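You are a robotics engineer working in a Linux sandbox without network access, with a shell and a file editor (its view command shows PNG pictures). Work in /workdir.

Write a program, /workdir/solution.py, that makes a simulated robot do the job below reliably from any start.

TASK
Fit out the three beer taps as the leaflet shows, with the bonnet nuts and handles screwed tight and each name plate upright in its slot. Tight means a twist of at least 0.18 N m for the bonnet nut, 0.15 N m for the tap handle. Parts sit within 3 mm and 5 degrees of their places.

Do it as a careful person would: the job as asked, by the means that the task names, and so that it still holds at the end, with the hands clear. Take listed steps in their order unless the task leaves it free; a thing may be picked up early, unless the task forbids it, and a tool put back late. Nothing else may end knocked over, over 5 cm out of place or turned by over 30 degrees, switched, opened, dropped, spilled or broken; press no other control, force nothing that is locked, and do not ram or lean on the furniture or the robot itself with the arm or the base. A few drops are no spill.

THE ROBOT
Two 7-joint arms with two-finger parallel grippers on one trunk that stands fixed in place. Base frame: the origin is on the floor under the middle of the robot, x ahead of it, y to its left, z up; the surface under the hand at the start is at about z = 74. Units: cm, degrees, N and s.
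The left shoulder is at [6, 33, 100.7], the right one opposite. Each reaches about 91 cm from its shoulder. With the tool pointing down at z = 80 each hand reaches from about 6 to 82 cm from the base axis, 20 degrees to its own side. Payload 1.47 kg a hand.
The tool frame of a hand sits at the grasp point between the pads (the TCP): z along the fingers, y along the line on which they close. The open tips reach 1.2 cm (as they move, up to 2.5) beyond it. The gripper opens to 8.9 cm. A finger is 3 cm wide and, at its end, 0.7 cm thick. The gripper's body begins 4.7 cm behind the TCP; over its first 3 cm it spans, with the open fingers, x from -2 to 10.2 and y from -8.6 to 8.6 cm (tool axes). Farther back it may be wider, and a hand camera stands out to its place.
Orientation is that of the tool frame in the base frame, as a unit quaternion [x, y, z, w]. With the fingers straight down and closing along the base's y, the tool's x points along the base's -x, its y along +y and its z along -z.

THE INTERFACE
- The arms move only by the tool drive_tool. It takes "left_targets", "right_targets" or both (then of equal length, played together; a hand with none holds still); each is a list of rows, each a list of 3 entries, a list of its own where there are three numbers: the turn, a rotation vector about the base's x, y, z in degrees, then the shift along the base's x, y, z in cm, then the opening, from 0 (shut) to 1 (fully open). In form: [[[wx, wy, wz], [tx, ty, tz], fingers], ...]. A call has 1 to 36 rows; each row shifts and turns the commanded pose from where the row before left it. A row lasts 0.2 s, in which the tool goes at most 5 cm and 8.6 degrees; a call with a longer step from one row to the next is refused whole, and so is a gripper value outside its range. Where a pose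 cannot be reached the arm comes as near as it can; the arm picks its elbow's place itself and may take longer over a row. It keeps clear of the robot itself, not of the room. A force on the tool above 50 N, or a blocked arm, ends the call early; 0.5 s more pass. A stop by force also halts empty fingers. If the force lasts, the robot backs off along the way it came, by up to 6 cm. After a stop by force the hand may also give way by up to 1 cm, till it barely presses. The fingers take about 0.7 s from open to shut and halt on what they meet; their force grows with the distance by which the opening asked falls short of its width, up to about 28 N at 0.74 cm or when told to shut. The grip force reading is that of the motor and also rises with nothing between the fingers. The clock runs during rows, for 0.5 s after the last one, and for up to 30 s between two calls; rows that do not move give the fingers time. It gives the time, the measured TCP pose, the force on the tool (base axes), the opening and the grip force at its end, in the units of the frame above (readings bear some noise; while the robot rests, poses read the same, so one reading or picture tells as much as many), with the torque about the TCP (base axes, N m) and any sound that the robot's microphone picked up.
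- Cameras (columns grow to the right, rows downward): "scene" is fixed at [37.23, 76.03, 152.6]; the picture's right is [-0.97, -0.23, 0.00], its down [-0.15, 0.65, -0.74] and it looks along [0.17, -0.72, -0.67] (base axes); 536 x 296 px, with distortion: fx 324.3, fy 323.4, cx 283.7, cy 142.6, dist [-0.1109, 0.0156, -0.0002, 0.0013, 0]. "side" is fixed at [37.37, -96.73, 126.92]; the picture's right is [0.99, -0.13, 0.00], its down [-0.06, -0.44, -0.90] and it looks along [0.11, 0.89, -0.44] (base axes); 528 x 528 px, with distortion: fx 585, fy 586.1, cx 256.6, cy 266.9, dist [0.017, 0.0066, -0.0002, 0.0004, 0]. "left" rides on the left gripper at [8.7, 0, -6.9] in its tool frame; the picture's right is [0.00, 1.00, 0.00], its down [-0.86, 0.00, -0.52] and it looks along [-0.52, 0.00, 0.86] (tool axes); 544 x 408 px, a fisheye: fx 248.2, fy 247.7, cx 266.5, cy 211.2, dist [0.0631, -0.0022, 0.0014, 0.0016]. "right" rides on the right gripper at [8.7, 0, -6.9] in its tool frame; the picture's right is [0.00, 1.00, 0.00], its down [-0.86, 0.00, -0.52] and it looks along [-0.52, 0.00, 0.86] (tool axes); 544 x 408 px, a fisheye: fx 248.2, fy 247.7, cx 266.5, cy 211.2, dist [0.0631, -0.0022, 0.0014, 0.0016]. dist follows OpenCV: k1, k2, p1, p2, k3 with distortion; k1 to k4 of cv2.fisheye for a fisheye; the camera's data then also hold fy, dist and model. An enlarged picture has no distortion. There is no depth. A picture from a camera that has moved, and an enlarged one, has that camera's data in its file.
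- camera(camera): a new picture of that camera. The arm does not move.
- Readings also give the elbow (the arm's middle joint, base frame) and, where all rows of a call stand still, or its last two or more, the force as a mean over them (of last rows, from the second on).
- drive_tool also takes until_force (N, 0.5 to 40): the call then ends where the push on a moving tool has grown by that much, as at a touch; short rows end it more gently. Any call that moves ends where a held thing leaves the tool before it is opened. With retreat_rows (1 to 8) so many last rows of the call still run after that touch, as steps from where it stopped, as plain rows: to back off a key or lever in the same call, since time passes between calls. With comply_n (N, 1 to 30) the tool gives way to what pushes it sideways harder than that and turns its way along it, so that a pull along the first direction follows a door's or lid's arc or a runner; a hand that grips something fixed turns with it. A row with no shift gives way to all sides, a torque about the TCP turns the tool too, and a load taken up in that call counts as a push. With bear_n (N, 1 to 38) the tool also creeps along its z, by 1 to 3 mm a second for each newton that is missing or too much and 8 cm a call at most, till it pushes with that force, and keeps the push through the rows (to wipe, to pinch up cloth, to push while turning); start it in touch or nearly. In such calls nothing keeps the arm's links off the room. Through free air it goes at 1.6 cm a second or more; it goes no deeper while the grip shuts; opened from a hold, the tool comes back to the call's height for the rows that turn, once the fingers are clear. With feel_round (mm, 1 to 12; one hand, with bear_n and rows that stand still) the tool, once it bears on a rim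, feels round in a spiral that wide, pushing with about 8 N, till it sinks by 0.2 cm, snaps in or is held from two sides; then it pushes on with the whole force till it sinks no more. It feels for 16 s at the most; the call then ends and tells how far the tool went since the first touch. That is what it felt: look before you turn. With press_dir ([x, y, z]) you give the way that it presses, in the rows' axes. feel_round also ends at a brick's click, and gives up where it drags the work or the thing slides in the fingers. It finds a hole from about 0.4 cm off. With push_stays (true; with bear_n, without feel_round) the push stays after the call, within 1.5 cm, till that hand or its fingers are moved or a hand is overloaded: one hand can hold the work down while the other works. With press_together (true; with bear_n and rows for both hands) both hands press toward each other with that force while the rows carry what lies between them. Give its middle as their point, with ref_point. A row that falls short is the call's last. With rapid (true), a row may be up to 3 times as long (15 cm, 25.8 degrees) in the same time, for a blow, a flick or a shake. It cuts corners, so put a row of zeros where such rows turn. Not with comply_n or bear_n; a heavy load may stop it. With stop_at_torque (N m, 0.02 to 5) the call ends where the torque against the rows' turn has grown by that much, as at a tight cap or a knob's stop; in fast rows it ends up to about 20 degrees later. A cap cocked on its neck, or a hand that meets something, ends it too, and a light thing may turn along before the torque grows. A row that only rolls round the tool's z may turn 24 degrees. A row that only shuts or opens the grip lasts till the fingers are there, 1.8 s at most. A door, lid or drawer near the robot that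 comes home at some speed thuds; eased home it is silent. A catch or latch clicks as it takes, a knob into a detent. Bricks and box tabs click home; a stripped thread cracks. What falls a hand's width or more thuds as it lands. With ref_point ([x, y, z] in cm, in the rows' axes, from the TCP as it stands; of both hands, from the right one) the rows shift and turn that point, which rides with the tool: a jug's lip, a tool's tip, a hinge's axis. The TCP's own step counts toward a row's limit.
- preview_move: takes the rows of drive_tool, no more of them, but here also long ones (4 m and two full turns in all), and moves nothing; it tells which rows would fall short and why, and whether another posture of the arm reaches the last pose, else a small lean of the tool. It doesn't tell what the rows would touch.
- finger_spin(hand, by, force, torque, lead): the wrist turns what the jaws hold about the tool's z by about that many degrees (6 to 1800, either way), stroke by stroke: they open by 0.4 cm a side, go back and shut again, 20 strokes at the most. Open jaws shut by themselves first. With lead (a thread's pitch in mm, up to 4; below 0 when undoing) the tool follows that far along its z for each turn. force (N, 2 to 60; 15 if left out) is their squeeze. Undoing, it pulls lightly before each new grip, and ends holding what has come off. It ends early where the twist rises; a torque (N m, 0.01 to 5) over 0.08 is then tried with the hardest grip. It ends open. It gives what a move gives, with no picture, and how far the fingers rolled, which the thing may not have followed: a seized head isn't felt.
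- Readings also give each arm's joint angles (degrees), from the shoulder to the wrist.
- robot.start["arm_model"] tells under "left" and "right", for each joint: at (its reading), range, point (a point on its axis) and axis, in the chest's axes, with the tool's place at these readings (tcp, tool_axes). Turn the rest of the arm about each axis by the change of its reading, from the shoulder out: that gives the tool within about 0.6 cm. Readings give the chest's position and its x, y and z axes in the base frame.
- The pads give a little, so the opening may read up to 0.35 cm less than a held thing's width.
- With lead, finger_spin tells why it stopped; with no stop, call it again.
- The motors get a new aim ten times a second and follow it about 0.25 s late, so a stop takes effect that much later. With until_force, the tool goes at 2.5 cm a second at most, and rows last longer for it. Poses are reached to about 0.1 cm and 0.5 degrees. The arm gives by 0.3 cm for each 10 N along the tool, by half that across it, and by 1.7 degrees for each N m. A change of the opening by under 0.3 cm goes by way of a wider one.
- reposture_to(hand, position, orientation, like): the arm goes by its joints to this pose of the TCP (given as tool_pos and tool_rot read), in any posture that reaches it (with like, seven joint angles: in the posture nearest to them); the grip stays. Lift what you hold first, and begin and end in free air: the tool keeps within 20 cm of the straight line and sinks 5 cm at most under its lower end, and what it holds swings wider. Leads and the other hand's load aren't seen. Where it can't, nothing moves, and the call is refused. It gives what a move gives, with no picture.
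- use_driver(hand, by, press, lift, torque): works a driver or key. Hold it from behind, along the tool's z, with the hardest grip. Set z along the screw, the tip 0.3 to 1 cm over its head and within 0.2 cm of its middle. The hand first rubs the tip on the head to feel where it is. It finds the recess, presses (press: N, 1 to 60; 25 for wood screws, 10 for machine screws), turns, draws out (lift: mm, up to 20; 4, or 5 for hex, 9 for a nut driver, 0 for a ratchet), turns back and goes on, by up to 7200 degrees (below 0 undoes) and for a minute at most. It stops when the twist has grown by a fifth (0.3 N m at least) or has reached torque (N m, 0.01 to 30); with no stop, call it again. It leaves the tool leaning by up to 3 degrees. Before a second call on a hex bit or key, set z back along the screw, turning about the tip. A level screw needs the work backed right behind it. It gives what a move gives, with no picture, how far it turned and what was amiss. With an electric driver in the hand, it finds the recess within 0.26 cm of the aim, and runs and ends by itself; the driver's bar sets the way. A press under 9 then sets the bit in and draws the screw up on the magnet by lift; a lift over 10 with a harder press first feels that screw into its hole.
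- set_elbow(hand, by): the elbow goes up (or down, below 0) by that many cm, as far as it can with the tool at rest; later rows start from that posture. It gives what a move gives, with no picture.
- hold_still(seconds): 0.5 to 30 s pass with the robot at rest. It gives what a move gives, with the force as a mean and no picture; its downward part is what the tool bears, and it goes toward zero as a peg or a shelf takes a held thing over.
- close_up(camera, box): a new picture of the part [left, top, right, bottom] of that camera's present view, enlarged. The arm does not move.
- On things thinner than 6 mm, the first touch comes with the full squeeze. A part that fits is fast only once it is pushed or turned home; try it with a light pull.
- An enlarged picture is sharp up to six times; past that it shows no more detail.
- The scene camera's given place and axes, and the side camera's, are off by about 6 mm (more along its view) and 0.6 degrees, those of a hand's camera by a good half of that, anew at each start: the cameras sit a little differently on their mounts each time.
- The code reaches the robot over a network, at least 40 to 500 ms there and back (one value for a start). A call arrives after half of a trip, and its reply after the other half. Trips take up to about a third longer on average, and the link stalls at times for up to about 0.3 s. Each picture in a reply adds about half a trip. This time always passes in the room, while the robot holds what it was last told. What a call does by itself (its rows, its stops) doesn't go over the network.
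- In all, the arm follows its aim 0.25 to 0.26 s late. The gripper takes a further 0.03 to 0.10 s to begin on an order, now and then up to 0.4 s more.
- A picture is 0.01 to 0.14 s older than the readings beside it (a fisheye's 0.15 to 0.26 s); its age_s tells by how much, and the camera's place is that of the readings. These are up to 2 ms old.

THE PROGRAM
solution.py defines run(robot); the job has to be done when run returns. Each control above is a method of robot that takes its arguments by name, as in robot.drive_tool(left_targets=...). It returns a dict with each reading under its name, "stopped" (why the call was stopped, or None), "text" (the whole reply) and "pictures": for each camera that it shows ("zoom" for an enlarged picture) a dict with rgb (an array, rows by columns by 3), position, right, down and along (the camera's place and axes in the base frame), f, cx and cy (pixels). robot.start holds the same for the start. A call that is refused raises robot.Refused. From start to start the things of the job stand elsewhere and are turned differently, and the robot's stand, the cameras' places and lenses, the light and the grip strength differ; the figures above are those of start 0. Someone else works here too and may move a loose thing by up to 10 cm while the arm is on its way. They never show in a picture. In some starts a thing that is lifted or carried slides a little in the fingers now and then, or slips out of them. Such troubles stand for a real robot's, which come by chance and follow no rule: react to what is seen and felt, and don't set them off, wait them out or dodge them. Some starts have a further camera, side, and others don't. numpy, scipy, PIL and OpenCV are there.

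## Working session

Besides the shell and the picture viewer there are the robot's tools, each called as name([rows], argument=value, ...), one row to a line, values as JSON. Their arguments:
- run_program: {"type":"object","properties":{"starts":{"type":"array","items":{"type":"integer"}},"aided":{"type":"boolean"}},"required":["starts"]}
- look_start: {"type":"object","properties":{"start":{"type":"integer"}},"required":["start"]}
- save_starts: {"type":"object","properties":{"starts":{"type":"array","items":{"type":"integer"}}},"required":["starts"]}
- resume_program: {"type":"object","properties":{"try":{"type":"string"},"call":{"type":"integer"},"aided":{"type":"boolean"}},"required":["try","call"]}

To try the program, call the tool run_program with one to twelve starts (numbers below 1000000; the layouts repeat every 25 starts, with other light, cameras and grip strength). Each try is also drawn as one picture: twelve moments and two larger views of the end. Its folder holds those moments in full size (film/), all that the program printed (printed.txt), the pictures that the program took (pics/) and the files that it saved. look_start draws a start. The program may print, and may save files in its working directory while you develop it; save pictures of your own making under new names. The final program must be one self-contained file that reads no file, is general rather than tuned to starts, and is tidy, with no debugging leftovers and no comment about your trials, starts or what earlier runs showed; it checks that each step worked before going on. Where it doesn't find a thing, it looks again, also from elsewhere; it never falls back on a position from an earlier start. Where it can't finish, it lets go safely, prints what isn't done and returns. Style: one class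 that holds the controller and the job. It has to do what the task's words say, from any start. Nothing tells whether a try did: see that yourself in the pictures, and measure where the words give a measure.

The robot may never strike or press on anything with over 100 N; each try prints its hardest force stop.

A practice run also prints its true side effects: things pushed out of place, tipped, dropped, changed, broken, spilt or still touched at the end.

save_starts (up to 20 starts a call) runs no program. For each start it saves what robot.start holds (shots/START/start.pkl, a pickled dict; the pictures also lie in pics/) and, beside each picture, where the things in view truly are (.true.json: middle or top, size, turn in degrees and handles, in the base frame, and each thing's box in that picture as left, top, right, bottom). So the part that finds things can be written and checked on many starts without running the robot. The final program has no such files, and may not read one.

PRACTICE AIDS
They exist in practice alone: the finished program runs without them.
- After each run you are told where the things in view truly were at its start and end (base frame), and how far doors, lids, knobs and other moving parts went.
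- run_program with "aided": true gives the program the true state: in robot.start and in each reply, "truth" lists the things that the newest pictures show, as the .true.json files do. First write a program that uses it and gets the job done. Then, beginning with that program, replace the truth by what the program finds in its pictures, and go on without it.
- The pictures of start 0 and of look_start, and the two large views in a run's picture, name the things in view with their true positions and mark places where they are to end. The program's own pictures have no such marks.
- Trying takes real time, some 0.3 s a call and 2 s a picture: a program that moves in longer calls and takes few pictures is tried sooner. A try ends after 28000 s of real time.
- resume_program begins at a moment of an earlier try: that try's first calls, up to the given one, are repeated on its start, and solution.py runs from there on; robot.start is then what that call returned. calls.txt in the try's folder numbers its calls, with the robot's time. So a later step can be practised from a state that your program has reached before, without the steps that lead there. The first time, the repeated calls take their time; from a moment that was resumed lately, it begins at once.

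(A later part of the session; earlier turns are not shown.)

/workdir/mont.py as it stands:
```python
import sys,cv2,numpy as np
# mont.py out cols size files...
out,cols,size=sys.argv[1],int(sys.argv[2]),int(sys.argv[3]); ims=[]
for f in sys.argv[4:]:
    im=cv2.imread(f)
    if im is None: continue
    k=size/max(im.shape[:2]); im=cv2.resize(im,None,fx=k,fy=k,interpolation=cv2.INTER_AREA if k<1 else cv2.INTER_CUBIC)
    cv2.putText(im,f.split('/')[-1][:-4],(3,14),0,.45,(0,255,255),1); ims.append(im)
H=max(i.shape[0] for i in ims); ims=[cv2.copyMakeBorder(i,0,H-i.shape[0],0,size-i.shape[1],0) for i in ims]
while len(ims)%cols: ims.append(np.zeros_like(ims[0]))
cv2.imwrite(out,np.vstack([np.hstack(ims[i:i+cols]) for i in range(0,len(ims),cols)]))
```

```bash
cd /workdir && sed -n '1180,1580p' job.py
```

```text
                self.call("hold_still", seconds=0.5)
                return hand
        return None

    def inspect(self, part):
        """Find from two places close by how a part rests. Returns False where it is seen not to be there."""
        views = []
        for _ in range(2):
            hand = self.face(part, unlike=views)
            if hand is not None:
                views.append(self.portrait(hand, part))
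        part.inspected = not views or self.measure(views, part, any_way=True)
        return part.inspected

    def locate(self, part):
        """Make sure of where a part is. If it is not there, look round that place, and then all over the table."""
        if part.pose is not None and (part.inspected or self.inspect(part)):
            return
        if part.pose is not None:
            self.lose(part, self.middle(part))
        views = []
        for near, least in ((part.near, 0.45), (None, 0.33), (None, 0.22)):
            views += self.search_views(near)
            area = self.table_area()
            if near is not None:
                area = np.maximum(near[:2] - 26, area[0]), np.minimum(near[:2] + 26, area[1])
            for score, pose in self.candidates(views, part, area, 3) if views else []:
                if score > least:
                    part.pose = pose
                    if self.inspect(part):
                        return
                    self.rule_out(part)
        part.not_at = []
        raise self.Setback("a %s is not to be found" % part.kind)

    def rule_out(self, part):
        """What was taken for a part is something else: forget the part's pose, and pass over that place in the search."""
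        middle = self.middle(part)
        part.not_at.append(self.rod(middle - 2 * Z, middle + 2 * Z, 0.2))
        self.lose(part, middle if part.near is None else part.near)

    def search_views(self, near):
        """Wide pictures round a place, or without one of the whole table, with the known things entered."""
        shift = self.random.uniform(-4, 4, 3) * [1, 1, 0]
        if near is None:
            stations = [(hand, self.carry(self.block, np.multiply([eye, target], [1, SIDE[hand], 1]) + shift))
                        for hand in HANDS for eye, target in SEARCH_STATIONS]
        else:
            ground = np.array([*near[:2], TABLE]) + shift / 2
            stations = [(HANDS[int(near[1] < 0)], (ground + offset, ground + np.multiply(offset, [0.3, 0.3, 0])))
                        for offset in ([-12, 9, 32], [-12, -9, 32], [4, -9, 36], [4, 9, 36])]
        views = [self.wide_view(hand) for hand, (eye, target) in stations if self.view_from(hand, eye, target)]
        self.occlude(views, self.fixtures["taps"] + self.fixtures["leaflet"])
        for part in self.parts:
            if part.pose is not None:
                self.occlude(views, self.placed(part.pose, self.part_shapes(part.kind)), blank=part.kind != "rail")
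        return views

    # ------------------------------------------------------------------ choosing a grasp

    def grasp_pose(self, axes, width, floor):
        """The tool's pose with its pads round the origin, as deep as they may go without passing the floor."""
        pad = (self.grid((-1.5, -3.8), (1.51, 0.01), 0, 0.1).reshape(-1, 3)[:, [0, 2, 1]] + Z * self.tip(width)) @ axes.T
        height = max(floor - pad[:, 2].min(), -(self.tip(width) - 2.2) * axes[2, 2])
        chord = pad[np.abs(pad[:, 2] + height - max(0.0, floor)) < 0.25].mean(0)
        return self.pose([*-chord[:2], height], axes)

    def holds_on(self, part, anywhere):
        """The points by which a part may be held, each with a cost and the line across it on which the fingers close.

        With anywhere, those are added that only do for carrying."""
        hold, axes = Z * KINDS[part.kind].hold, part.pose[:3, :3]
        if part.kind == "rail":
            return [(abs(by) / 2, hold + Y * by, axes[:, 0]) for by in (0, 3, -3, 6, -6)]
        if part.kind == "plate":
            return [(0, hold, axes[:, 1])] + [(0.5, Z * BOXES["plate"][2], axes[:, 2])] * anywhere
        lying = self.stance(part) == 1
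        offsets = [0] + ([-1.5, -3, -4.5, -6.5] if lying else [1.2, 2.0]) * (part.kind == "handle" and anywhere)
        ends = [(2, Z * self.height(part.kind) / 2, axes[:, 2])] * (part.kind in RINGS and lying and anywhere)
        return ends + [(abs(by) / 2, hold + Z * by, self.unit(np.cross(Z, axes[:, 2])) if lying else None) for by in offsets]

    def grasps(self, part, holds):
        """Ways to take a part as it rests, as pairs of a cost and a tool pose."""
        kind, upright = KINDS[part.kind], self.stance(part) == 0
        lowest = self.part_cloud(part.kind, part.pose)[:, 2].min()
        asides = (0, 0.5, -0.5, 0.9, -0.9) if part.kind in RINGS or upright == (part.kind == "handle") else (0,)
        found = []
        for cost, hold, across in holds:
            anchor = self.carry(part.pose, hold)
            ground = self.grounded(anchor, part)[2]
            floor = max(ground, lowest - 0.1, anchor[2] - 1.5) + 0.14
            if upright:
                floor = max(lowest + kind.floor, ground + 0.14)
            if across is None:
                turns = [self.turn(Z * yaw) for yaw in range(0, 360, 15)]
            elif abs(across[2]) < 0.5:
                yaw = np.degrees(np.arctan2(across[1], across[0]))
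                turns = [self.turn(self.swing(across * [1, 1, 0], across)) @ self.turn(Z * (yaw + by)) for by in (90, -90)]
                floor += abs(across[2]) * (kind.width / 2 + SLACK)
            else:
                continue
            for pitch in (0, 15, -15, 30, -30, 45, -45, 55, -55, 65):
                level = self.grasp_pose(self.downward(0, pitch), kind.width, floor - anchor[2])
                for aside in asides:
                    pose = self.shifted(level, X * aside)
                    x, _, z = np.linalg.inv(pose)[:3, 3]
                    if aside == 0 or min(1.55 - abs(x), self.tip(kind.width) - z) > 0.25:
                        found += [(cost + abs(pitch) / 12 + (pitch < 0) + 2.5 * abs(aside), self.pose(anchor, axes) @ pose) for axes in turns]
        return found

    def backed(self, pose, by):
        return self.shifted(pose, -by * pose[:3, 2])

    def gaps(self, cloud, poses, moves, shapes):
        """For each pose, the least gap of the cloud to the shapes over the moves, a function of the pose each."""
        reach = np.linalg.norm(cloud, axis=1).max() + 14
        shapes = [shape for shape in shapes
                  if np.linalg.norm(shape.pose[:3, 3] - poses[0][:3, 3]) < reach + np.linalg.norm(shape.half)]
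        gaps = np.array([np.min(cloud @ pose[2, :3]) + pose[2, 3] - TABLE for pose in poses])
        gaps = np.where(gaps > 0.02, 3.0, -1.0)
        for move in moves:
            still_free = np.flatnonzero(gaps > 0)
            for batch in np.array_split(still_free, len(still_free) // 60 + 1) if len(still_free) else []:
                gaps[batch] = np.minimum(gaps[batch], self.clearances(cloud, [move(poses[i]) for i in batch], shapes))
        return gaps

    def free_grasps(self, part, shapes, holds):
        """The grasps that keep clear of the shapes, with a higher cost where they only just do."""
        grasps = self.grasps(part, holds)
        if not grasps:
            return []
        costs, poses = zip(*grasps)
        width = KINDS[part.kind].width
        approach = [lambda pose, by=by: self.backed(pose, by) for by in (0, 1.5, 3.5, HOVER)]
        gaps = self.gaps(self.hand_cloud(width + SLACK), poses, approach, shapes)
        gaps = np.minimum(gaps, self.gaps(self.hand_cloud(width), poses, approach[:1], shapes))
        own = self.gaps(self.hand_cloud(width + SLACK), poses, approach[:1], self.placed(part.pose, self.part_shapes(part.kind)))
        return [(cost + 4 * max(0, 1 - gap / 1.2) ** 2 + 5 * self.end_on(part, pose), pose)
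                for cost, pose, gap, clear in zip(costs, poses, gaps, own) if gap > 0.12 and clear > 0.1]

    def end_on(self, part, grasp):
        """Whether the camera would look along a handle so held, and not see how it leans."""
        return part.kind == "handle" and abs(self.unit(grasp[:3, :3] @ MOUNT) @ part.pose[:3, 2]) > 0.92

    def lift_path(self, part, grasp, shapes):
        """The shift by which a grasped part comes free, straight up if that can be, or None."""
        cloud = np.vstack([self.hand_cloud(KINDS[part.kind].width), self.part_cloud(part.kind, np.linalg.inv(grasp) @ part.pose)])
        shapes = [shape for shape in shapes if shape.half[2] > 0.75]
        for shift in [Z * 4.0] + ([] if part.kind == "plate" else [-5.0 * grasp[:3, 2], -8.0 * grasp[:3, 2]]):
            gaps = self.clearances(cloud, [self.shifted(grasp, shift * share) for share in (0, 0.25, 0.5, 0.75, 1)], shapes)
            if gaps[1:].min() >= min(gaps[0], 0.1) - 0.02 and gaps[-1] > 0.3:
                return shift
        return None

    def placings(self, hand, part, in_hand, target):
        """Tool poses at which the held part sits on the target and the hand has room, the best first."""
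        seats = target.poses
        if part.kind in PROFILES and abs(seats[0][2, 2]) < 0.5:
            seats, in_hand = [self.spun(seat, -Z) for seat in seats], self.spun(in_hand, Z)
        poses = [seat @ np.linalg.inv(in_hand) for seat in seats]
        width, shapes = KINDS[part.kind].width, self.obstacles(without=[part])
        rises = [lambda pose, by=by: self.shifted(pose, Z * by * target.rise) for by in (0, 0.5, 1)]
        lowest = [self.shifted(pose, Z * 0.9 * (self.load[hand] is part and not target.seat)) for pose in poses]
        gaps = np.min([self.gaps(self.hand_cloud(opening), lowest, rises, shapes) for opening in (width, width + SLACK)], axis=0)
        now = self.tool(hand)[:3, :3]
        for i in np.argsort([6 * max(0, 0.8 - gap) - np.sum(pose[:3, :3] * now) for pose, gap in zip(poses, gaps)]):
            wrist = self.backed(poses[i], WRIST_BACK)[2, 3] - WRIST_ASIDE * np.linalg.norm(poses[i][:2, 2])
            if gaps[i] > 0.06 and wrist > TABLE + WRIST_ROOM + 2 and all(
                    self.posture(hand, rise(poses[i])) is not None for rise in rises[::2]):
                yield poses[i]

    def can_place(self, hand, part, in_hand, target):
        return next(self.placings(hand, part, in_hand, target), None) is not None

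    @staticmethod
    def has_failed(part, hand, pose):
        return any(hand == plan.hand and np.sum(pose[:3, :3] * plan.pose[:3, :3]) > 2.85 for plan in part.failed)

    def transfers(self, part, target, shapes=None):
        """Plans by which a part can be taken to the target, the best first."""
        shapes = self.obstacles(without=[part]) if shapes is None else shapes
        options, verdicts = [], {}
        for cost, grasp in self.free_grasps(part, shapes, self.holds_on(part, anywhere=not target.seat)):
            lean = np.degrees(np.arccos(np.clip(-target.poses[0][2, :3] @ part.pose[:3, :3].T @ grasp[:3, 2], -1, 1)))
            cost += max(0, lean - 45) / 6 * (abs(target.poses[0][2, 2]) > 0.5 or part.kind in BOXES)
            for hand in HANDS:
                if not self.has_failed(part, hand, grasp):
                    away = max(0, -SIDE[hand] * (grasp[1, 3] + target.poses[0][1, 3])) / 40
                    options.append((cost + away - 0.2 * np.sum(grasp[:3, :3] * self.tool(hand)[:3, :3]), hand, grasp))
        for _, hand, grasp in sorted(options, key=lambda option: option[0]):
            in_hand = np.linalg.inv(grasp) @ part.pose
            key = hand, tuple(in_hand[:3, 2 * (part.kind in PROFILES):].round(1).ravel())
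            if verdicts.get(key) is False or any(self.posture(hand, self.backed(grasp, by)) is None for by in (0, HOVER)):
                continue
            if key not in verdicts:
                verdicts[key] = self.can_place(hand, part, in_hand, target)
            lift = self.lift_path(part, grasp, shapes) if verdicts[key] else None
            if lift is not None and self.posture(hand, self.shifted(grasp, lift)) is not None:
                yield Plan(hand, grasp, lift)

    def seat(self, kind, tap):
        """Where a part is put on: the poses that it may have there, and from how high it is lowered."""
        pose = self.block @ self.pose(KINDS[kind].seat + Y * TAPS.get(tap, 0))
        yaws = range(0, 360, 180 if kind in BOXES else 15)
        entry = {"rail": DOWEL[2], "plate": 11.6}.get(kind, LEVER[2])
        return SimpleNamespace(poses=[pose @ self.pose(axes=self.turn(Z * yaw)) for yaw in yaws], seat=True,
                               rise=entry + 1.5 - KINDS[kind].seat[2])

    def room(self, part, poses):
        """How open and near the table is round a part at each pose, up to 1 where a hand can take it from any side."""
        cloud = self.part_cloud(part.kind, np.eye(4))[::9]
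        shapes = self.obstacles(without=[part]) + self.placed(self.block, [self.box([TABLE_EDGE - 10, 0, 0], [10, 80, 1])])
        raised = [self.shifted(pose, Z * 7) for pose in poses]
        stretch = np.min([np.linalg.norm(np.array(poses)[:, :2, 3] - arm.points[1, :2], axis=1) for arm in self.arm.values()], axis=0)
        return np.min([self.clearances(cloud, poses, shapes) / 3, self.clearances(cloud, raised, shapes, 6.0) / 6,
                       (REACH + 16 - stretch) / 14], axis=0)

    def open_places(self, part, away_from=()):
        """Targets for a part that is set aside, the better first: nearer to upright, with its top to the robot, as it rests."""
        stance, rests, around = self.stance(part), RESTS[part.kind], range(0, 360, 30)
        if part.kind == "plate" and stance < 2:
            others = self.obstacles(without=[part], skip=tuple(self.fixtures))
            for slot in self.slots:
                if self.distances(self.middle(part, slot)[None], others)[0] > 1:
                    yield SimpleNamespace(poses=[slot, slot @ self.pose(axes=self.turn(Z * 180))], seat=True, rise=3.0)
        if stance > (part.kind not in RINGS):
            for drop in (0.4, 1.3):
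                yield self.open_place(part, self.turn(rests[stance - 1]), around, away_from, drop)
        if stance == 1:
            yield self.open_place(part, self.turn(rests[1]), (150, 180, 210), away_from)
        if stance or part.kind != "plate":
            yield self.open_place(part, part.pose[:3, :3], around, away_from)

    def open_place(self, part, axes, yaws, away_from, drop=0.0):
        """A target on the open table, where both hands reach, for a part so turned; it may be let go from a little above it."""
        places = self.carry(self.block, self.grid((-26, -36), (-7, 37), 0, 3).reshape(-1, 3))
        ways = np.linalg.norm((places - self.middle(part))[:, :2], axis=1)
        turned = [self.stood(part, self.turn(Z * yaw) @ axes, Z * drop) for yaw in yaws]
        room = np.array([self.room(part, [self.shifted(pose, place) for place in places])
                         for pose in (turned[:1] if part.kind in RINGS else turned)])
        costs = np.linalg.norm(places[:, :2] - [44, 0], axis=1) / 30 + ways / 40 + 9 * (ways < 4) - 8 * room
        if self.part_cloud(part.kind, turned[0])[:, 2].max() > 5:
            costs += np.maximum(0, 26 - np.linalg.norm(places - self.block[:3, 3], axis=1)) / 4
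        costs += (25 - self.distances(places, away_from, 25.0)) / 4
        best = np.argsort(costs + np.zeros((len(turned), 1)), axis=None, kind="stable")[:36]
        return SimpleNamespace(poses=[self.shifted(turned[i // len(places)], places[i % len(places)]) for i in best],
                               seat=False, rise=3.0, drop=drop)

    # ------------------------------------------------------------------ taking and putting

    def holds(self, hand):
        part = self.load[hand]
        return part is not None and abs(self.reading[hand + "_opening"] - part.width + 0.05) < 0.4

    def fetch(self, part, target):
        """Take a part in a way that lets it be put on the target. Returns the hand, or None where there is no such way."""
        plan = self.seize(part, lambda: self.transfers(part, target))
        if plan is None:
            return None
        if part.kind == "plate" and part.near is None:
            self.slots.append(part.pose)
        lifted = self.shifted(self.tool(plan.hand), plan.shift)
        if self.creep(plan.hand, lifted, force=12, step=1.0) or not self.holds(plan.hand):
            raise self.Setback("the %s did not come up" % part.kind)
        part.failed, part.not_at = [], []
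        return plan.hand

    def seize(self, part, plans):
        """Shut the fingers on a part by the best of the plans, which are made anew if it has moved. Returns that plan, or None."""
        for _ in range(4):
            if part.pose is None:
                self.locate(part)
            plan = self.hover(plans(), KINDS[part.kind].width + SLACK)
            if plan is None:
                return None
            grasp = self.adjusted(plan.hand, part, plan.pose)
            if grasp is not None:
                part.failed.append(plan)
                self.take(plan.hand, part, grasp)
                return plan
        raise self.Setback("the %s could not be reached" % part.kind)

    def hover(self, plans, opening):
        """Follow the first of the plans to which there is a way, and stop short of the part."""
        plans, again = itertools.tee(plans)
        for choice, count in ((plans, 12), (again, 3)):
            for plan in itertools.islice(choice, count):
                above = self.backed(plan.pose, HOVER)
                self.make_way(plan.hand)
                self.unwind(plan.hand)
                self.opening[plan.hand] = opening
                if (choice is plans or self.reposture(plan.hand, above)) and self.go_to(plan.hand, above, plan.pose):
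                    return plan
        return None

    def adjusted(self, hand, part, pose):
        """The hovering hand's goal after a last look at the part, or None where it has to be planned anew."""
        known, inspected, part.inspected = part.pose, part.inspected, False
        if not (self.measure([self.portrait(hand, part)], part) or inspected):
            self.locate(part)
            return None
        old, new = (self.carry(one, Z * KINDS[part.kind].hold) for one in (known, part.pose))
        pose = self.pose(new, self.turn(Z * self.turn_of(part.pose @ np.linalg.inv(known))[2])) @ self.pose(-old) @ pose
        gap = self.gaps(self.hand_cloud(self.opening[hand]), [pose], [lambda pose: pose], self.obstacles(without=[part]))[0]
        return pose if gap > 0.03 else None

    def approach(self, hand, part, goal):
        """From above a part, go along the fingers to the goal."""
        self.creep(hand, self.backed(goal, HOVER - 2.5))
        met = self.creep(hand, self.backed(goal, 0.5))
        if not met:
            self.settle(hand, goal, 0.1)
        if met or np.linalg.norm(self.tool(hand)[:3, 3] - goal[:3, 3]) > 0.35:
            self.creep(hand, self.backed(goal, HOVER), force=15)
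            raise self.Setback("the fingers met something beside the %s" % part.kind)

    def take(self, hand, part, grasp):
        """From above a part: go down and shut the fingers on it."""
        self.approach(hand, part, grasp)
        if np.ptp(self.part_cloud(part.kind, part.pose)[:, 2]) < 0.7 or part.kind == "washer" and grasp[2, 2] > -0.9:
            self.grip(hand, KINDS[part.kind].width + 0.6)
            self.creep(hand, self.shifted(grasp, -0.8 * Z), force=2.5, step=0.15)
        self.load[hand], part.in_hand = part, np.linalg.inv(self.tool(hand)) @ part.pose
        part.in_hand[1, 3] -= self.middle(part, part.in_hand)[1]
        part.width = self.width_at(part, grasp)
        self.grip(hand, 0)
        if not self.holds(hand):
            self.let_go(hand)
            if len(part.failed) > 2:
                self.rule_out(part)
            self.locate(part)
            raise self.Setback("the %s was not between the fingers" % part.kind)

    def width_at(self, part, grasp):
        """How wide a part is between the pads."""
        if part.kind != "handle":
            return self.height(part.kind) if abs(grasp[:3, 1] @ part.pose[:3, 2]) > 0.7 else KINDS[part.kind].width
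        pads = self.carry(np.linalg.inv(part.pose) @ grasp, [[x, 0, z] for x in (-1.5, 1.5) for z in (0, 2.5)])[:, 2]
        return 2 * np.interp(np.linspace(pads.min(), pads.max()), *PROFILES["handle"][1:-1, ::-1].T).max()

    def let_go(self, hand):
        """Open the fingers and back away."""
        part, self.load[hand] = self.load[hand], None
        self.grip(hand, KINDS[part.kind].width + SLACK)
        self.back_away(hand)

    def back_away(self, hand):
        tool = self.tool(hand)
        ways = [[self.within_reach(hand, pose, spare=0) for pose in self.line(tool, goal, step=1.3)]
                for goal in (self.backed(tool, 5), self.shifted(tool, Z * 5))]
        self.follow(hand, max(ways, key=lambda poses: self.clearances(self.moving_cloud(hand), poses, self.obstacles()).min()))

    def bring(self, hand, target, aside=0 * Z):
        """Carry the held part over the target and line it up. Returns the tool's pose with the part seated."""
        part = self.load[hand]
        for _ in range(3):
            poses = (self.shifted(pose, Z * target.rise) for pose in self.placings(hand, part, part.in_hand, target))
            above = self.travel_to_any(hand, poses, down=target.rise) @ part.in_hand
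            if self.measure_held(hand) < 0.35:
                break
        pose = self.tool(hand) @ part.in_hand
        if part.kind in PROFILES:
            above[:3, :3] = self.turn(self.swing(pose[:3, 2], above[:3, 2])) @ pose[:3, :3]
        above = above @ np.linalg.inv(part.in_hand)
        self.settle(hand, self.shifted(above, aside))
        return self.shifted(above, -Z * target.rise)

    def put_on(self, hand, target):
        """Lower the held part onto its seat, feeling for the way in, and let go once it is home."""
        part, kind = self.load[hand], KINDS[self.load[hand].kind]
        for attempt in range(4):
            aside = self.turn(Z * 120 * attempt) @ X * 0.18 * (attempt > 0)
            seated = self.bring(hand, target, aside)
            self.creep(hand, self.shifted(seated, aside - 0.7 * Z), force=4, step=0.3)
            if self.holds(hand) and self.tool(hand)[2, 3] > seated[2, 3] + 0.25:
                self.follow(hand, [self.tool(hand)] * 4, bear_n=kind.push, feel_round=3, press_dir=[0, 0, -1])
            if not self.holds(hand):
                raise self.Setback("the %s slipped out" % part.kind)
            miss = self.tool(hand)[:3, 3] - seated[:3, 3]
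            self.note("put", part.kind, miss)
            if np.linalg.norm(miss[:2]) < 0.6 and -0.5 < miss[2] < 0.3:
                part.pose = target.poses[0]
                self.let_go(hand)
                return
            self.creep(hand, self.shifted(self.tool(hand), Z * (target.rise - miss[2])), force=15)
        raise self.Setback("the %s did not go home" % part.kind)

    def put_down(self, hand, target):
        """Lower the held part until it touches the table, and let go."""
        part = self.load[hand]
        resting = self.bring(hand, target)
        self.creep(hand, self.shifted(resting, -(0.6 + target.drop) * Z), force=3, step=0.3)
        if not self.holds(hand):
            raise self.Setback("the %s slipped out" % part.kind)
        part.pose = self.shifted(resting, -target.drop * Z) @ part.in_hand
        self.let_go(hand)
        if target.drop:
            self.locate(part)

    def note(self, *words):
        pass
```

```bash
cd /workdir && sed -n '1580,1995p' job.py
```

```text
        pass

    # ------------------------------------------------------------------ parts that are hemmed in

    def leaning(self):
        """Tool axes with the fingers down or leaning in any direction, each with a cost."""
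        leans = [0 * Z] + [self.turn(Z * bearing) @ Y * lean for lean in (12, 22, 32, 42, 52, 62) for bearing in range(0, 360, 15)]
        return [(np.linalg.norm(lean) / 200, self.turn(lean) @ self.downward(0)) for lean in leans]

    def touches(self, part):
        """Poses of the shut hand with its lowest corner or edge on top of a part, each with a cost."""
        top = np.array([*self.middle(part)[:2], self.part_cloud(part.kind, part.pose)[:, 2].max()])
        tips = np.array([[x, y, self.tip(0) - 0.05] for x in (-1.35, 1.35) for y in (-0.7, 0.7)])
        slippery = part.kind not in RINGS or self.stance(part) == 1
        for (cost, axes), yaw in itertools.product(self.leaning(), range(0, 360, 15)):
            axes = axes @ self.turn(Z * yaw)
            heights = tips @ axes[2]
            lowest = tips[heights < heights.min() + 0.15]
            for aside in (0, 1, -1) if np.ptp(lowest[:, 0]) else (0,):
                yield (cost + 1.5 * slippery + 0.05 * len(lowest) + 0.15 * abs(aside),
                       self.pose(top - axes @ (lowest.mean(0) + X * aside), axes))

    def hooks(self, part, direction):
        """Poses of the shut hand with a flat side of its fingers just behind a part that is to go in a direction, each with a cost."""
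        frame = self.pose(self.grounded(self.middle(part), part), np.array([direction, np.cross(Z, direction), Z]).T)
        cloud = self.part_cloud(part.kind, np.linalg.inv(frame) @ part.pose)
        cloud = cloud[np.abs(cloud[:, 1]) < 1.7]
        rear, top = cloud[:, 0].min() - 0.25, cloud[:, 2].max()
        depth = max(0.3, top - 0.7)
        fingers = self.skin(self.box(Z * (self.tip(0) - 1.5), [1.55, 0.7, 1.5]), 0.25)
        for (cost, axes), yaw in itertools.product(self.leaning(), range(0, 360, 90)):
            axes = self.spun(self.pose(axes=axes), np.cross(Y, axes[:, 2]))[:3, :3] @ self.turn(Z * yaw)
            points = fingers @ axes.T
            points = points[points[:, 2] < points[:, 2].min() + top - depth + 0.3]
            front = points[points[:, 0] > points[:, 0].max() - 0.3]
            place = [rear - front[:, 0].max(), -front[:, 1].mean(), depth - points[:, 2].min()]
            yield cost + 1.1 - 0.2 * np.ptp(front[:, 1]), frame @ self.pose(place, axes)

    def clear_contacts(self, contacts, shapes, count):
        """The best of the contacts to which the shut hand can come, each with its cost, its pose and its gap to the shapes."""
        cloud = self.hand_cloud(0)
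        approach = [lambda pose, by=by: self.shifted(self.backed(pose, by), Z * (0.6 if by else -0.15)) for by in (0, 0.1, 2, 4, HOVER)]
        costs, poses = map(np.array, zip(*contacts))
        for thinning, keep in ((12, len(poses)), (3, count), (1, count)):
            gaps = self.gaps(cloud[::thinning], poses, approach, shapes)
            best = [i for i in np.argsort(costs - np.minimum(gaps, 1.0)) if gaps[i] > 0.1][:keep]
            costs, poses, gaps = costs[best], poses[best], gaps[best]
            if not best:
                break
        return list(zip(costs, poses, gaps))

    def slides(self, part):
        """For each direction in which a part can slide to a more open place: how open that is, and the shift."""
        cloud = self.part_cloud(part.kind, np.eye(4))
        shapes = self.obstacles(without=[part], skip=("boards",))
        ground, found = self.grounded(self.middle(part), part)[2], []
        for bearing in range(0, 360, 15):
            shifts = np.outer(np.arange(0, 16.1, 0.5), self.turn(Z * bearing)[:, 0])
            poses = [self.shifted(part.pose, shift) for shift in shifts]
            gaps = self.clearances(cloud, poses, shapes)
            level = np.array([np.all(self.grounded(self.carry(pose, cloud[::5]), part)[:, 2] <= ground + 0.1) for pose in poses])
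            free = np.cumprod((gaps > min(gaps[0] - 0.03, 0.3)) & level)
            room = self.room(part, poses)
            worth = free * (np.minimum(room, 0.85) - room[0] - np.arange(len(poses)) / 400)
            if worth.max() > 0.1:
                found.append((worth.max(), shifts[worth.argmax()]))
        return sorted(found, key=lambda slide: -slide[0])

    def drags(self, part):
        """Plans to draw a part into the open with the fingertips behind it or on it, the best first."""
        slides = self.slides(part)[:10] if self.is_low(part) else []
        shapes, options = self.obstacles(without=[part]), []
        on_top = self.clear_contacts(self.touches(part), shapes, 120) if slides else []
        for worth, shift in slides:
            contacts = on_top + self.clear_contacts(self.hooks(part, self.unit(shift)), shapes, 50)
            way = [lambda pose, share=share: self.shifted(pose, shift * share) for share in np.linspace(0, 1, 11)[1:]]
            gaps = self.gaps(self.hand_cloud(0)[::2], [pose for _, pose, _ in contacts], way, shapes) if contacts else []
            options += [(cost - min(gap, onward, 0.8) - 1.5 * worth, pose, shift)
                        for (cost, pose, gap), onward in zip(contacts, gaps) if onward > 0.1]
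        for _, pose, shift in sorted(options, key=lambda option: option[0]):
            for hand in sorted(HANDS, key=lambda hand: -SIDE[hand] * pose[1, 3]):
                if not self.has_failed(part, hand, pose) and all(
                        self.posture(hand, one) is not None for one in (pose, self.backed(pose, HOVER), self.shifted(pose, shift))):
                    yield Plan(hand, pose, shift)

    def drag(self, part):
        """Draw a part into the open with the fingertips. Returns whether there was a way to try that."""
        plan = self.hover(self.drags(part), 0.0)
        if plan is None:
            return False
        hand = plan.hand
        part.failed.append(plan)
        self.approach(hand, part, self.shifted(plan.pose, Z * 0.6))
        touching = self.creep(hand, self.shifted(plan.pose, -0.5 * Z), force=2.5, step=0.15)
        self.note("touch", touching, self.tool(hand)[:3, 3] - plan.pose[:3, 3], plan.shift, plan.pose[:3, 3] - self.middle(part), plan.pose[:3, 2])
        start = self.tool(hand)
        pressure = {"bear_n": 7 if part.kind == "rail" else 4, "press_dir": [0, 0, -1]} if touching else {}
        self.follow(hand, self.line(start, self.shifted(start, plan.shift), step=0.3), until_force=12, **pressure)
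        part.pose, part.inspected = self.shifted(part.pose, (self.tool(hand) - start)[:3, 3] * [1, 1, 0]), False
        self.creep(hand, self.shifted(self.tool(hand), 1.2 * Z - 0.4 * self.unit(plan.shift)), force=12)
        self.back_away(hand)
        self.locate(part)
        return True

    def rail_way(self, rail, side, stages):
        """Poses of the rail as it is drawn to one side with its trailing end on the table.

        A stage gives that end's x and y in the block's frame, the rail's turn and its slope."""
        local = np.linalg.inv(self.block) @ rail.pose
        flip = self.pose(axes=self.turn(Z * 180 * (local[1, 1] < 0)))
        local = local @ flip
        stages = np.array([[*self.carry(local, -side * BOXES["rail"] * Y)[:2], self.turn_of(local)[2], 0], *stages])
        states = np.vstack([np.linspace(a, b, int(np.abs(b - a).max() / 1.2) + 2)[1:] for a, b in zip(stages, stages[1:])])
        return [self.block @ self.pose([x, y, 0.05], self.turn(Z * yaw) @ self.turn(X * side * slope))
                @ self.pose(side * BOXES["rail"] * Y) @ flip for x, y, yaw, slope in states]

    def withdrawals(self, rail):
        """Plans to draw the rail lengthwise from behind the spouts, by one end, and to lay it down in the open."""
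        if rail.kind != "rail":
            return
        shapes, cloud = self.obstacles(without=[rail]), self.part_cloud("rail", np.eye(4))
        middle = self.carry(np.linalg.inv(self.block), rail.pose[:3, 3])
        ends = [(abs(by) / 2, np.array([0, by, KINDS["rail"].hold]), rail.pose[:3, 0]) for by in (14, -14, 15, -15, 16, -16)]
        for side in (1, -1):
            start, clear = middle[1] - side * BOXES["rail"][1], side * (max(TAPS.values()) + 2.5)
            legs = [[(CHANNEL, start, 0, first), (CHANNEL, clear, 0, last)] for first in range(9) for last in range(first, 23, 2)]
            ways = [self.rail_way(rail, side, leg) for leg in legs]
            gaps = [self.clearances(cloud[::2], way[3::2], shapes).min() for way in ways]
            leg, way = legs[np.argmax(gaps)], ways[np.argmax(gaps)]
            if max(gaps) < 0.15:
                continue
            grasps = [(cost, grasp) for cost, grasp in self.free_grasps(rail, shapes, ends)
                      if side * (grasp[1, 3] - rail.pose[1, 3]) > 0]
            for _, grasp in sorted(grasps, key=lambda pair: pair[0])[:8]:
                hold = np.linalg.inv(rail.pose) @ grasp
                both = np.vstack([cloud[::2], self.carry(hold, self.hand_cloud(KINDS["rail"].width + SLACK)[::2])])
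                if self.clearances(both, way[3::2], shapes).min() < 0.12:
                    continue
                for x, y, yaw, out in np.random.default_rng(0).uniform([-27, -28, -20, -27], [-15, 12, 20, -14], (200, 4)):
                    slope = leg[1][3]
                    whole = self.rail_way(rail, side, leg + [(out, clear, 0, slope), (x, side * y, yaw, slope), (x, side * y, yaw, 0)])
                    if self.room(rail, whole[-1:])[0] > 0.5 and self.clearances(both, whole[len(way) + 3::2], shapes).min() > 0.7:
                        for hand in HANDS[::side]:
                            if not self.has_failed(rail, hand, grasp) and all(self.posture(hand, pose @ hold) is not None for pose in whole[::5]):
                                yield Plan(hand, grasp, way=whole)
                        break

    def withdraw(self, rail):
        """Draw the rail from behind the spouts. Returns whether there was a way to try that."""
        plan = self.seize(rail, lambda: self.withdrawals(rail))
        if plan is None:
            return False
        self.follow(plan.hand, [pose @ np.linalg.inv(rail.in_hand) for pose in plan.way], until_force=10)
        rail.pose = self.tool(plan.hand) @ rail.in_hand
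        self.let_go(plan.hand)
        self.locate(rail)
        return True

    def is_low(self, part):
        return self.part_cloud(part.kind, part.pose)[:, 2].max() < TABLE + 4.5

    def move_aside(self, part, away_from=()):
        """Carry or draw a part into the open. Returns whether there was a way to try that."""
        self.locate(part)
        for place in self.open_places(part, away_from):
            hand = self.fetch(part, place)
            if hand is not None:
                self.set_aside(hand, place)
                return True
        return self.drag(part) or self.withdraw(part)

    def set_aside(self, hand, place):
        (self.put_on if place.seat else self.put_down)(hand, place)

    def way_out(self, part, gone):
        """A plan by which a part could be moved aside if the other parts named were gone, or None."""
        poses = [other.pose for other in gone]
        for other in gone:
            other.pose = None
        transfers = (plan for place in self.open_places(part) for plan in self.transfers(part, place))
        plan = next(itertools.chain(transfers, self.drags(part), self.withdrawals(part)), None)
        for other, pose in zip(gone, poses):
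            other.pose = pose
        return plan

    def free(self, part):
        """Move a part that cannot be taken to its seat, or else those that are in the way."""
        if self.move_aside(part):
            return
        others = [other for other in self.parts if other is not part and other.pose is not None and not other.fitted and other.kind != "plate"]
        cloud = self.part_cloud(part.kind, part.pose)
        gaps = [self.distances(cloud, self.placed(other.pose, self.part_shapes(other.kind)), 25.0).min() for other in others]
        blockers = [others[i] for i in np.argsort(gaps) if gaps[i] < 25]
        plan = self.way_out(part, blockers) if blockers else None
        if plan is None:
            part.inspected, part.failed = False, []
            if part.kind in RINGS:
                self.rule_out(part)
            raise self.Setback("there is no way to take the %s" % part.kind)
        for other in blockers[::-1]:
            rest = [one for one in blockers if one is not other]
            simpler = self.way_out(part, rest) if rest else None
            if simpler is not None:
                blockers, plan = rest, simpler
        self.note("blockers", [(other.kind, (self.middle(other) - self.block[:3, 3]).round()) for other in blockers])
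        swept = [shape for pose in (part.pose, *plan.way[::3]) for shape in self.placed(pose, self.part_shapes(part.kind))]
        for other in blockers:
            self.move_aside(other, away_from=swept)

    # ------------------------------------------------------------------ screwing

    def wrist_room(self, hand, angles=None):
        """How far the tool can roll back and forth about its z."""
        angles = self.joints(hand) if angles is None else angles
        tool, _, axes = self.forward(hand, angles)
        return np.sort((self.arm[hand].limits[6] * 0.92 - angles[6]) * np.sign(axes[6] @ tool[:3, 2]))

    def screw(self, part, entry):
        """Turn a nut or handle down its thread from the pose of entry, stroke by stroke, and tighten it."""
        kind, thread = KINDS[part.kind], THREADS[part.kind]
        top, stop = entry[:3, 3] + Z * thread.grip, 360 * thread.turns - 100
        hand = self.come_over(top, kind.width + SLACK)
        seated = False
        for _ in range(12):
            self.take_hold(hand, part, top - Z * thread.pitch * min(part.turned / 360, thread.turns))
            if seated or part.turned > stop - 80:
                break
            self.follow(hand, [self.shifted(self.tool(hand), -0.15 * Z)], kind.width - 0.4)
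            went, seated = self.roll(hand, min(self.wrist_room(hand)[1], stop - part.turned), stop_at_torque=0.12)
            part.turned += went
            self.note("stroke", round(part.turned), seated)
        tight = False
        for force, margin in TIGHTENING:
            if not tight:
                reply = self.call("finger_spin", hand=hand, by=360, force=force, torque=thread.tight + margin, lead=10 * thread.pitch)
                self.note("spin", reply["stopped"], reply["fingers rolled"], reply["strokes"])
                self.opening[hand] = max(reply[hand + "_opening"], kind.width + SLACK)
                tight = "torque asked" in (reply["stopped"] or "")
        self.tested(hand, part)
        self.back_away(hand)
        part.pose = self.shifted(entry, -Z * thread.pitch * thread.turns * (1.0 if tight else 0.5))
        self.confirm(part, hand)
        if not tight:
            raise self.Setback("the %s does not get tight" % part.kind)

    def tested(self, hand, part):
        pass

    def come_over(self, place, opening):
        """Bring a hand that reaches a place from straight above to just over it, and return that hand."""
        poses = [self.pose(place + Z * 4, self.downward(yaw)) for yaw in range(0, 360, 20)]
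        for spare, hand in itertools.product((2, 0), sorted(HANDS, key=self.is_parked)):
            if self.posture(hand, self.shifted(poses[9], X * spare)) is not None:
                self.make_way(hand)
                self.opening[hand] = opening
                poses.sort(key=lambda pose: -np.sum(pose[:3, :3] * self.tool(hand)[:3, :3]))
                self.travel_to_any(hand, (pose for pose in poses if self.posture(hand, pose, margin=15) is not None), down=4)
                return hand
        raise self.Setback("no hand reaches a tap from above")

    def sits(self, hand, part):
        """Whether an enlarged picture shows a part where it is taken to be."""
        view, edges = self.portrait(hand, part), self.edges_of(part.kind, 1.7 if part.kind == "plate" else -1)
        pose, share = self.fit([view], edges, lambda values: self.nudged(part.pose, values[:3], values[3:]),
                               [0.1, 0.1, 0.3, 1, 1, 0.3], (0.3, 0.2, 0.12, 0.08))
        self.seen_at(view, part, pose, edges, share)
        return share > KINDS[part.kind].seated and np.linalg.norm(pose[:3, 3] - part.pose[:3, 3]) < 0.45

    def confirm(self, part, hand=None):
        """Check that a part is on its seat: with the hand that is there, and in doubt from a better place."""
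        part.fitted = hand is not None and self.sits(hand, part)
        if not part.fitted:
            hand = self.face(part)
            part.fitted = hand is None or self.sits(hand, part)
        if not part.fitted:
            self.lose(part, self.middle(part))

    @staticmethod
    def lose(part, near):
        """Forget where a part is, but for the place round which to look for it."""
        part.pose, part.near, part.inspected, part.failed, part.turned = None, near, False, [], 0.0

    def take_hold(self, hand, part, place):
        """Open, roll the wrist back as far as it goes and centre the hand on the place."""
        self.opening[hand] = KINDS[part.kind].width + SLACK
        if self.reading[hand + "_opening"] < self.opening[hand] - 0.3:
            self.grip(hand, self.opening[hand])
        self.roll(hand, min(0, self.wrist_room(hand)[0]))
        axes = self.tool(hand)[:3, :3]
        self.settle(hand, self.pose(place, self.turn(self.swing(axes[:, 2], -Z)) @ axes), 0.17)

    # ------------------------------------------------------------------ the job

    def choose_part(self, kind, tap):
        if kind in RINGS:
            loose = [part for part in self.parts if part.kind == kind and not part.fitted]
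            return max(loose, key=lambda part: (not part.given_up, -FAR if part.pose is None else part.pose[1, 3]))
        return next(part for part in self.parts if part.kind == kind and part.colour in (tap, "oak"))

    def clear_the_way(self, behind):
        """Look after the turned parts behind the block's face, or those before it, the last needed first."""
        for part in sorted(self.parts, key=lambda part: -ORDER.index(part.kind)):
            if part.kind in PROFILES and part.pose is not None and behind == (self.middle(part)[0] > self.block[0, 3] - BLOCK[0]):
                self.attempt(self.keep_clear, part, tries=3)

    def keep_clear(self, part):
        """Move a part that would hinder the work at the levers, or be shut in by the rail and the plates."""
        levers = [self.rod(self.carry(self.block, LEVER + Y * y - 4 * Z), self.carry(self.block, LEVER + Y * y), 8) for y in TAPS.values()]
        coming = [shape for kind, tap in self.steps() if kind in BOXES
                  for shape in self.placed(self.seat(kind, tap).poses[0], self.part_shapes(kind))]
        for shape in coming:
            shape.half = shape.half + 0.7
        gone = [other for other in self.parts if ORDER.index(other.kind) < ORDER.index(part.kind)]
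        target = self.seat(part.kind, part.colour if part.colour in TAPS else "green")
        for _ in range(3):
            if part.pose is None:
                self.locate(part)
            hinders = self.distances(self.part_cloud(part.kind, part.pose), levers).min() < 0
            if not hinders and any(self.transfers(part, target, self.obstacles(without=[part, *gone]) + coming)):
                return
            self.note("free", part.kind, self.middle(part) - self.block[:3, 3])
            self.free(part)

    def fit_part(self, part, tap):
        """Put a part on its seat and, if it has a thread, screw it tight."""
        target = self.seat(part.kind, tap)
        if part.pose is None and part.near is not None and np.linalg.norm((part.near - target.poses[0][:3, 3])[:2]) < 3.5:
            part.pose = target.poses[0]
            self.confirm(part)
        for _ in range(6):
            if not part.fitted:
                hand = self.fetch(part, target)
                if hand is None:
                    self.note("free", part.kind, self.middle(part) - self.block[:3, 3])
                    self.free(part)
                    continue
                self.put_on(hand, target)
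                self.confirm(part, hand)
            if part.fitted and part.kind in THREADS:
                self.screw(part, target.poses[0])
            if part.fitted:
                return
        raise self.Setback("the %s could not be brought to its seat" % part.kind)

    def recover(self):
        """After a setback, get the hands empty and clear."""
        for hand, part in self.load.items():
            if self.holds(hand):
                self.creep(hand, self.shifted(self.tool(hand), Z * 4), force=12, step=1.0)
                for place in self.open_places(part):
                    if self.holds(hand) and self.can_place(hand, part, part.in_hand, place):
                        with contextlib.suppress(self.Setback):
                            self.set_aside(hand, place)
                            self.locate(part)
                    if self.load[hand] is None:
                        break
                self.lower(hand)
            if self.load[hand] is not None:
                self.load[hand] = None
                self.lose(part, self.tool(hand)[:3, 3])
                self.back_away(hand)

    def lower(self, hand):
        """Bring what a hand still holds straight down until it rests on something, and open the fingers."""
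        if self.holds(hand):
            self.creep(hand, self.shifted(self.tool(hand), Z * (TABLE - self.tool(hand)[2, 3])), force=3)
            self.grip(hand, self.load[hand].width + SLACK)

    def attempt(self, step, *arguments, tries=5):
        """Do a step, and do it again after a setback. Returns None, or what went wrong last."""
        for _ in range(tries):
            try:
                self.recover()
                step(*arguments)
                return None
            except Exception as setback:
                trouble = str(setback)
                self.note("SETBACK", trouble, setback)
        return trouble

    def steps(self):
        return [("rail", None)] + [("plate", tap) for tap in ("green", "blue", "red")] + [
            (kind, tap) for kind in ("washer", "nut", "collar", "handle") for tap in TAPS]

    def work(self):
        """Go through the leaflet's steps, leave the hands empty and clear, and print what is not done."""
        trouble = self.attempt(self.survey, tries=3)
        if trouble:
            print("Nothing is fitted: %s." % trouble)
            return
        for part in self.parts:
            if part.pose is None:
                self.attempt(self.locate, part, tries=1)
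        self.clear_the_way(behind=True)
        undone = {}
        for kind, tap in self.steps():
            needed = [("rail", None)] if kind == "plate" else [(other, tap) for other in RINGS]
            if any(step in undone for step in needed):
                trouble = "the part under it is missing"
            else:
                part = self.choose_part(kind, tap)
                trouble = self.attempt(self.fit_part, part, tap)
                part.given_up = bool(trouble)
            if trouble:
                undone[kind, tap] = trouble
            if kind == "rail":
                self.clear_the_way(behind=False)
        for hand in HANDS:
            self.attempt(self.park, hand, tries=3)
        for (kind, tap), trouble in undone.items():
            print("Not done: the %s%s (%s)." % (kind, " of the %s tap" % tap if tap else "", trouble))


def run(robot):
    TapFitter(robot).work()
```

```bash
cd /workdir && ls runs/033_start80/ov | awk -F_ '$1>=218 && $1<=337' | tr '\n' ' '; python3 mont.py /tmp/m.png 4 360 runs/033_start80/ov/{219,268,272,280,290,292,302,305}_plate*.jpg 2>&1 | tail -1
```

```text
0219_plate.jpg 0230_plate.jpg 0268_plate.jpg 0272_plate.jpg 0280_plate.jpg 0290_plate.jpg 0292_plate.jpg 0302_plate.jpg 0305_plate.jpg 0317_plate.jpg 0319_plate.jpg 0328_plate.jpg 0333_plate.jpg ValueError: max() iterable argument is empty
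```

```bash
cd /workdir && python3 mont.py /tmp/m.png 4 360 runs/033_start80/ov/0{219,268,272,280,290,292,302,305}_plate*.jpg 2>&1 | tail -1; sed -n '/def part_edges/,/def face/p' job.py
```

```text
    def part_edges(self, kind, eye):
        if kind in PROFILES:
            return self.lathe_edges(PROFILES[kind], eye, 0.15)
        if kind == "plate":
            arc = np.radians(np.linspace(0, 90, 5))
            corner = [3, 6] + PLATE_CORNER * (np.c_[np.cos(arc), np.sin(arc)] - 1)
            frame = self.pose(X * -0.25, np.array([Y, Z, X]).T)
            rows = self.prism_edges(np.vstack([[3, 0], corner, corner[::-1] * [-1, 1], [-3, 0]]), 0.5,
                                    self.carry(np.linalg.inv(frame), eye), 0.2)
            return np.c_[self.carry(frame, rows[:, :3]), rows[:, 3:] @ frame[:3, :3].T]
        rows = [self.prism_edges(self.rectangle(2.7, 17.4), 1.6, eye, 0.5)]
        for y in TAPS.values():
            corners = np.c_[self.rectangle(0.325, 3.075) + [0, y], [1.6] * 4]
            rows += [self.strokes(corners[::2], corners[1::2], 0.5), self.strokes(corners[1::2], corners[2::-2], 0.1)]
        for centre in (DOWEL * [1, side, 0] for side in (1, -1)):
            rows.append(self.lathe_edges([(1, 1.6), (0.45, 1.6), (0.45, 0)], eye - centre, 0.15) + np.r_[centre, 0, 0, 0])
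        return np.vstack(rows)

    def edges_of(self, kind, above=-1.0):
        """A function that gives the edges of a part, as far as they lie above a height on it, for an eye."""
        def edges(eye):
            rows = self.part_edges(kind, eye)
            return rows[rows[:, 2] > above]
        return edges

    @staticmethod
    def height(kind):
        return 2 * BOXES[kind][2] if kind in BOXES else PROFILES[kind][:, 1].max()

    def middle(self, part, pose=None):
        return self.carry(part.pose if pose is None else pose, Z * self.height(part.kind) / 2)

    @staticmethod
    def stance(part):
        """How a part rests: 0 upright, 1 lying, 2 in a way that leads to upright only by way of lying."""
        up = part.pose[2, :3]
        if abs(up[2]) < 0.7:
            return 2 if part.kind == "plate" and abs(up[1]) > 0.7 else 1
        return 2 if up[2] < 0 and len(RESTS[part.kind]) > 2 else 0

    def stood(self, part, axes, ground):
        """The pose of a part that is so turned, with its middle over a point and its lowest point on it."""
        pose = self.pose(axes=axes)
        return self.shifted(pose, ground - [*self.middle(part, pose)[:2], self.part_cloud(part.kind, pose)[:, 2].min()])

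    def guesses(self, part, eye, any_way):
        """Poses that a part may have which is seen from the eye: as it is thought to rest, or in any way."""
        centre = self.middle(part)
        grounds = np.unique(self.grounded(centre + self.grid((-2, -2), (3, 3), 0, 2), part)[..., 2].round(2))
        if any_way and part.kind != "rail":
            turns = [self.turn(Z * yaw) @ self.turn(rest) for rest in RESTS[part.kind]
                     for yaw in range(0, 360, 12 if part.kind == "plate" or 0 < rest[1] < 180 else 360)]
            poses = [self.stood(part, axes, np.r_[centre[:2], ground]) for axes in turns for ground in grounds]
        else:
            rises = grounds - self.grounded(centre, part)[2]
            poses = [self.shifted(part.pose, Z * rise) for rise in rises if abs(rise) < (2 if part.kind in PROFILES else 0.01)]
        slant = (eye - centre) * [1, 1, 0] / (eye - centre)[2]
        return [self.shifted(pose, slant * (self.middle(part, pose) - centre)[2]) for pose in poses]

    def portrait(self, hand, part):
        """An enlarged picture of a resting part, with what hides it entered."""
        view = self.close_up(hand, self.middle(part), KINDS[part.kind].view)
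        self.occlude([view], self.obstacles(without=[part], skip=("leaflet", "boards")))
        return view

    def measure(self, views, part, any_way=False):
        """Correct the pose of a resting part from enlarged pictures. Returns whether it was there."""
        def edges_at(pose):
            return self.edges_of(part.kind, 1.4 if part.kind == "plate" and pose[2, 2] > 0.9 else -1)

        def searched(guess, reach, step, yaws):
            turns = part.kind in BOXES or abs(guess[2, 2]) < 0.9
            step *= 1.9 if turns else 1
            return self.search(views, edges_at(guess), self.around(guess, reach, step, yaws if turns else [0]), step)

        def fitted(near, views, wide=False):
            loose = part.kind not in RINGS and (abs(near[2, 2]) < 0.9 or any_way and part.kind in BOXES)
            spread = [0.5, 0.5, 0.3, 3, 3, 3] if loose else [0.5, 0.5, 0.03, 0.1, 0.1, 3]
            return self.fit(views, edges_at(near), lambda values: self.nudged(near, values[:3], values[3:]), spread,
                            (0.4, 0.3) * wide + (0.2, 0.12, 0.08))

        guesses = self.guesses(part, views[0].eye, any_way)
        if any_way:
            found = [searched(guess, 0.8 if part.kind in RINGS else 2.8, 0.1, (-4, 0, 4)) for guess in guesses]
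            nears = [pose for pose, _ in sorted(found, key=lambda pair: -pair[1])[:36]]
        else:
            nears = [searched(guess, 1.3, 0.08, np.arange(-6, 6.1, 1.5))[0] for guess in guesses]
        results = [fitted(near, views, wide=any_way and part.kind not in RINGS) for near in nears]
        if len(views) > 1:
            results = [(pose, np.mean([fitted(pose, [view])[1] for view in views])) for pose, _ in results]
        pose, share = max(results, key=lambda result: result[1])
        for view in views:
            self.seen_at(view, part, pose, edges_at(pose), share)
        if share < KINDS[part.kind].sure:
            return False
        part.pose = pose
        return True

    def measure_held(self, hand):
        """Find in an enlarged picture how the held part sits in the fingers. Returns by how much that has changed."""
        part, tool = self.load[hand], self.tool(hand)
        view = self.close_up(hand, self.carry(tool @ part.in_hand, KINDS[part.kind].watch), KINDS[part.kind].view)
        if part.kind != "rail":
            view.depth[:] = FAR
        edges, known = self.edges_of(part.kind), tool @ part.in_hand
        pads = self.shifted(tool, self.carry(known, Z * KINDS[part.kind].hold) - tool[:3, 3])

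        def slid(pose, shift, turn):
            return pads @ self.pose(shift, self.turn(turn)) @ np.linalg.inv(pads) @ pose

        def refined(near):
            spread = [0.3, 0.1, 0.2, 3 if part.kind == "handle" else 0.5, 3, 0.5]
            return self.fit([view], edges, lambda values: slid(near, values[:3], values[3:]), spread, (0.2, 0.12, 0.08))

        pose, share = refined(known)
        reach = 1.6 if part.kind in RINGS else 2.8
        shifts = self.grid([-reach] * 2, [reach] * 2, 0, 0.13).reshape(-1, 3)[:, [0, 2, 1]] @ tool[:3, :3].T
        leans = (0, 4, -4, 8, -8, 13, -13) if part.kind == "handle" else (0,)
        for turn in sorted(itertools.product(leans, (0, 5, -5, 10, -10, 16, -16, 23, -23), (0,)), key=np.linalg.norm):
            if share < 0.8:
                turned = slid(known, 0 * Z, turn)
                near, _ = self.search([view], edges, [self.shifted(turned, shift) for shift in shifts], 0.13)
                pose, share = max((pose, share), refined(near), key=lambda result: result[1])
        self.seen_at(view, part, pose, edges, share)
        if share < KINDS[part.kind].sure:
            raise self.Setback("the %s is not seen in the fingers" % part.kind)
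        slide = np.linalg.inv(known) @ pose
        change = max(np.linalg.norm(slide[:3, 3]), np.linalg.norm(self.turn_of(slide)) / 14)
        if change > 0.25 or part.kind not in RINGS:
            part.in_hand = np.linalg.inv(tool) @ pose
        return change

    def seen_at(self, view, part, pose, edges, share):
        pass

    def face(self, part, unlike=()):
```

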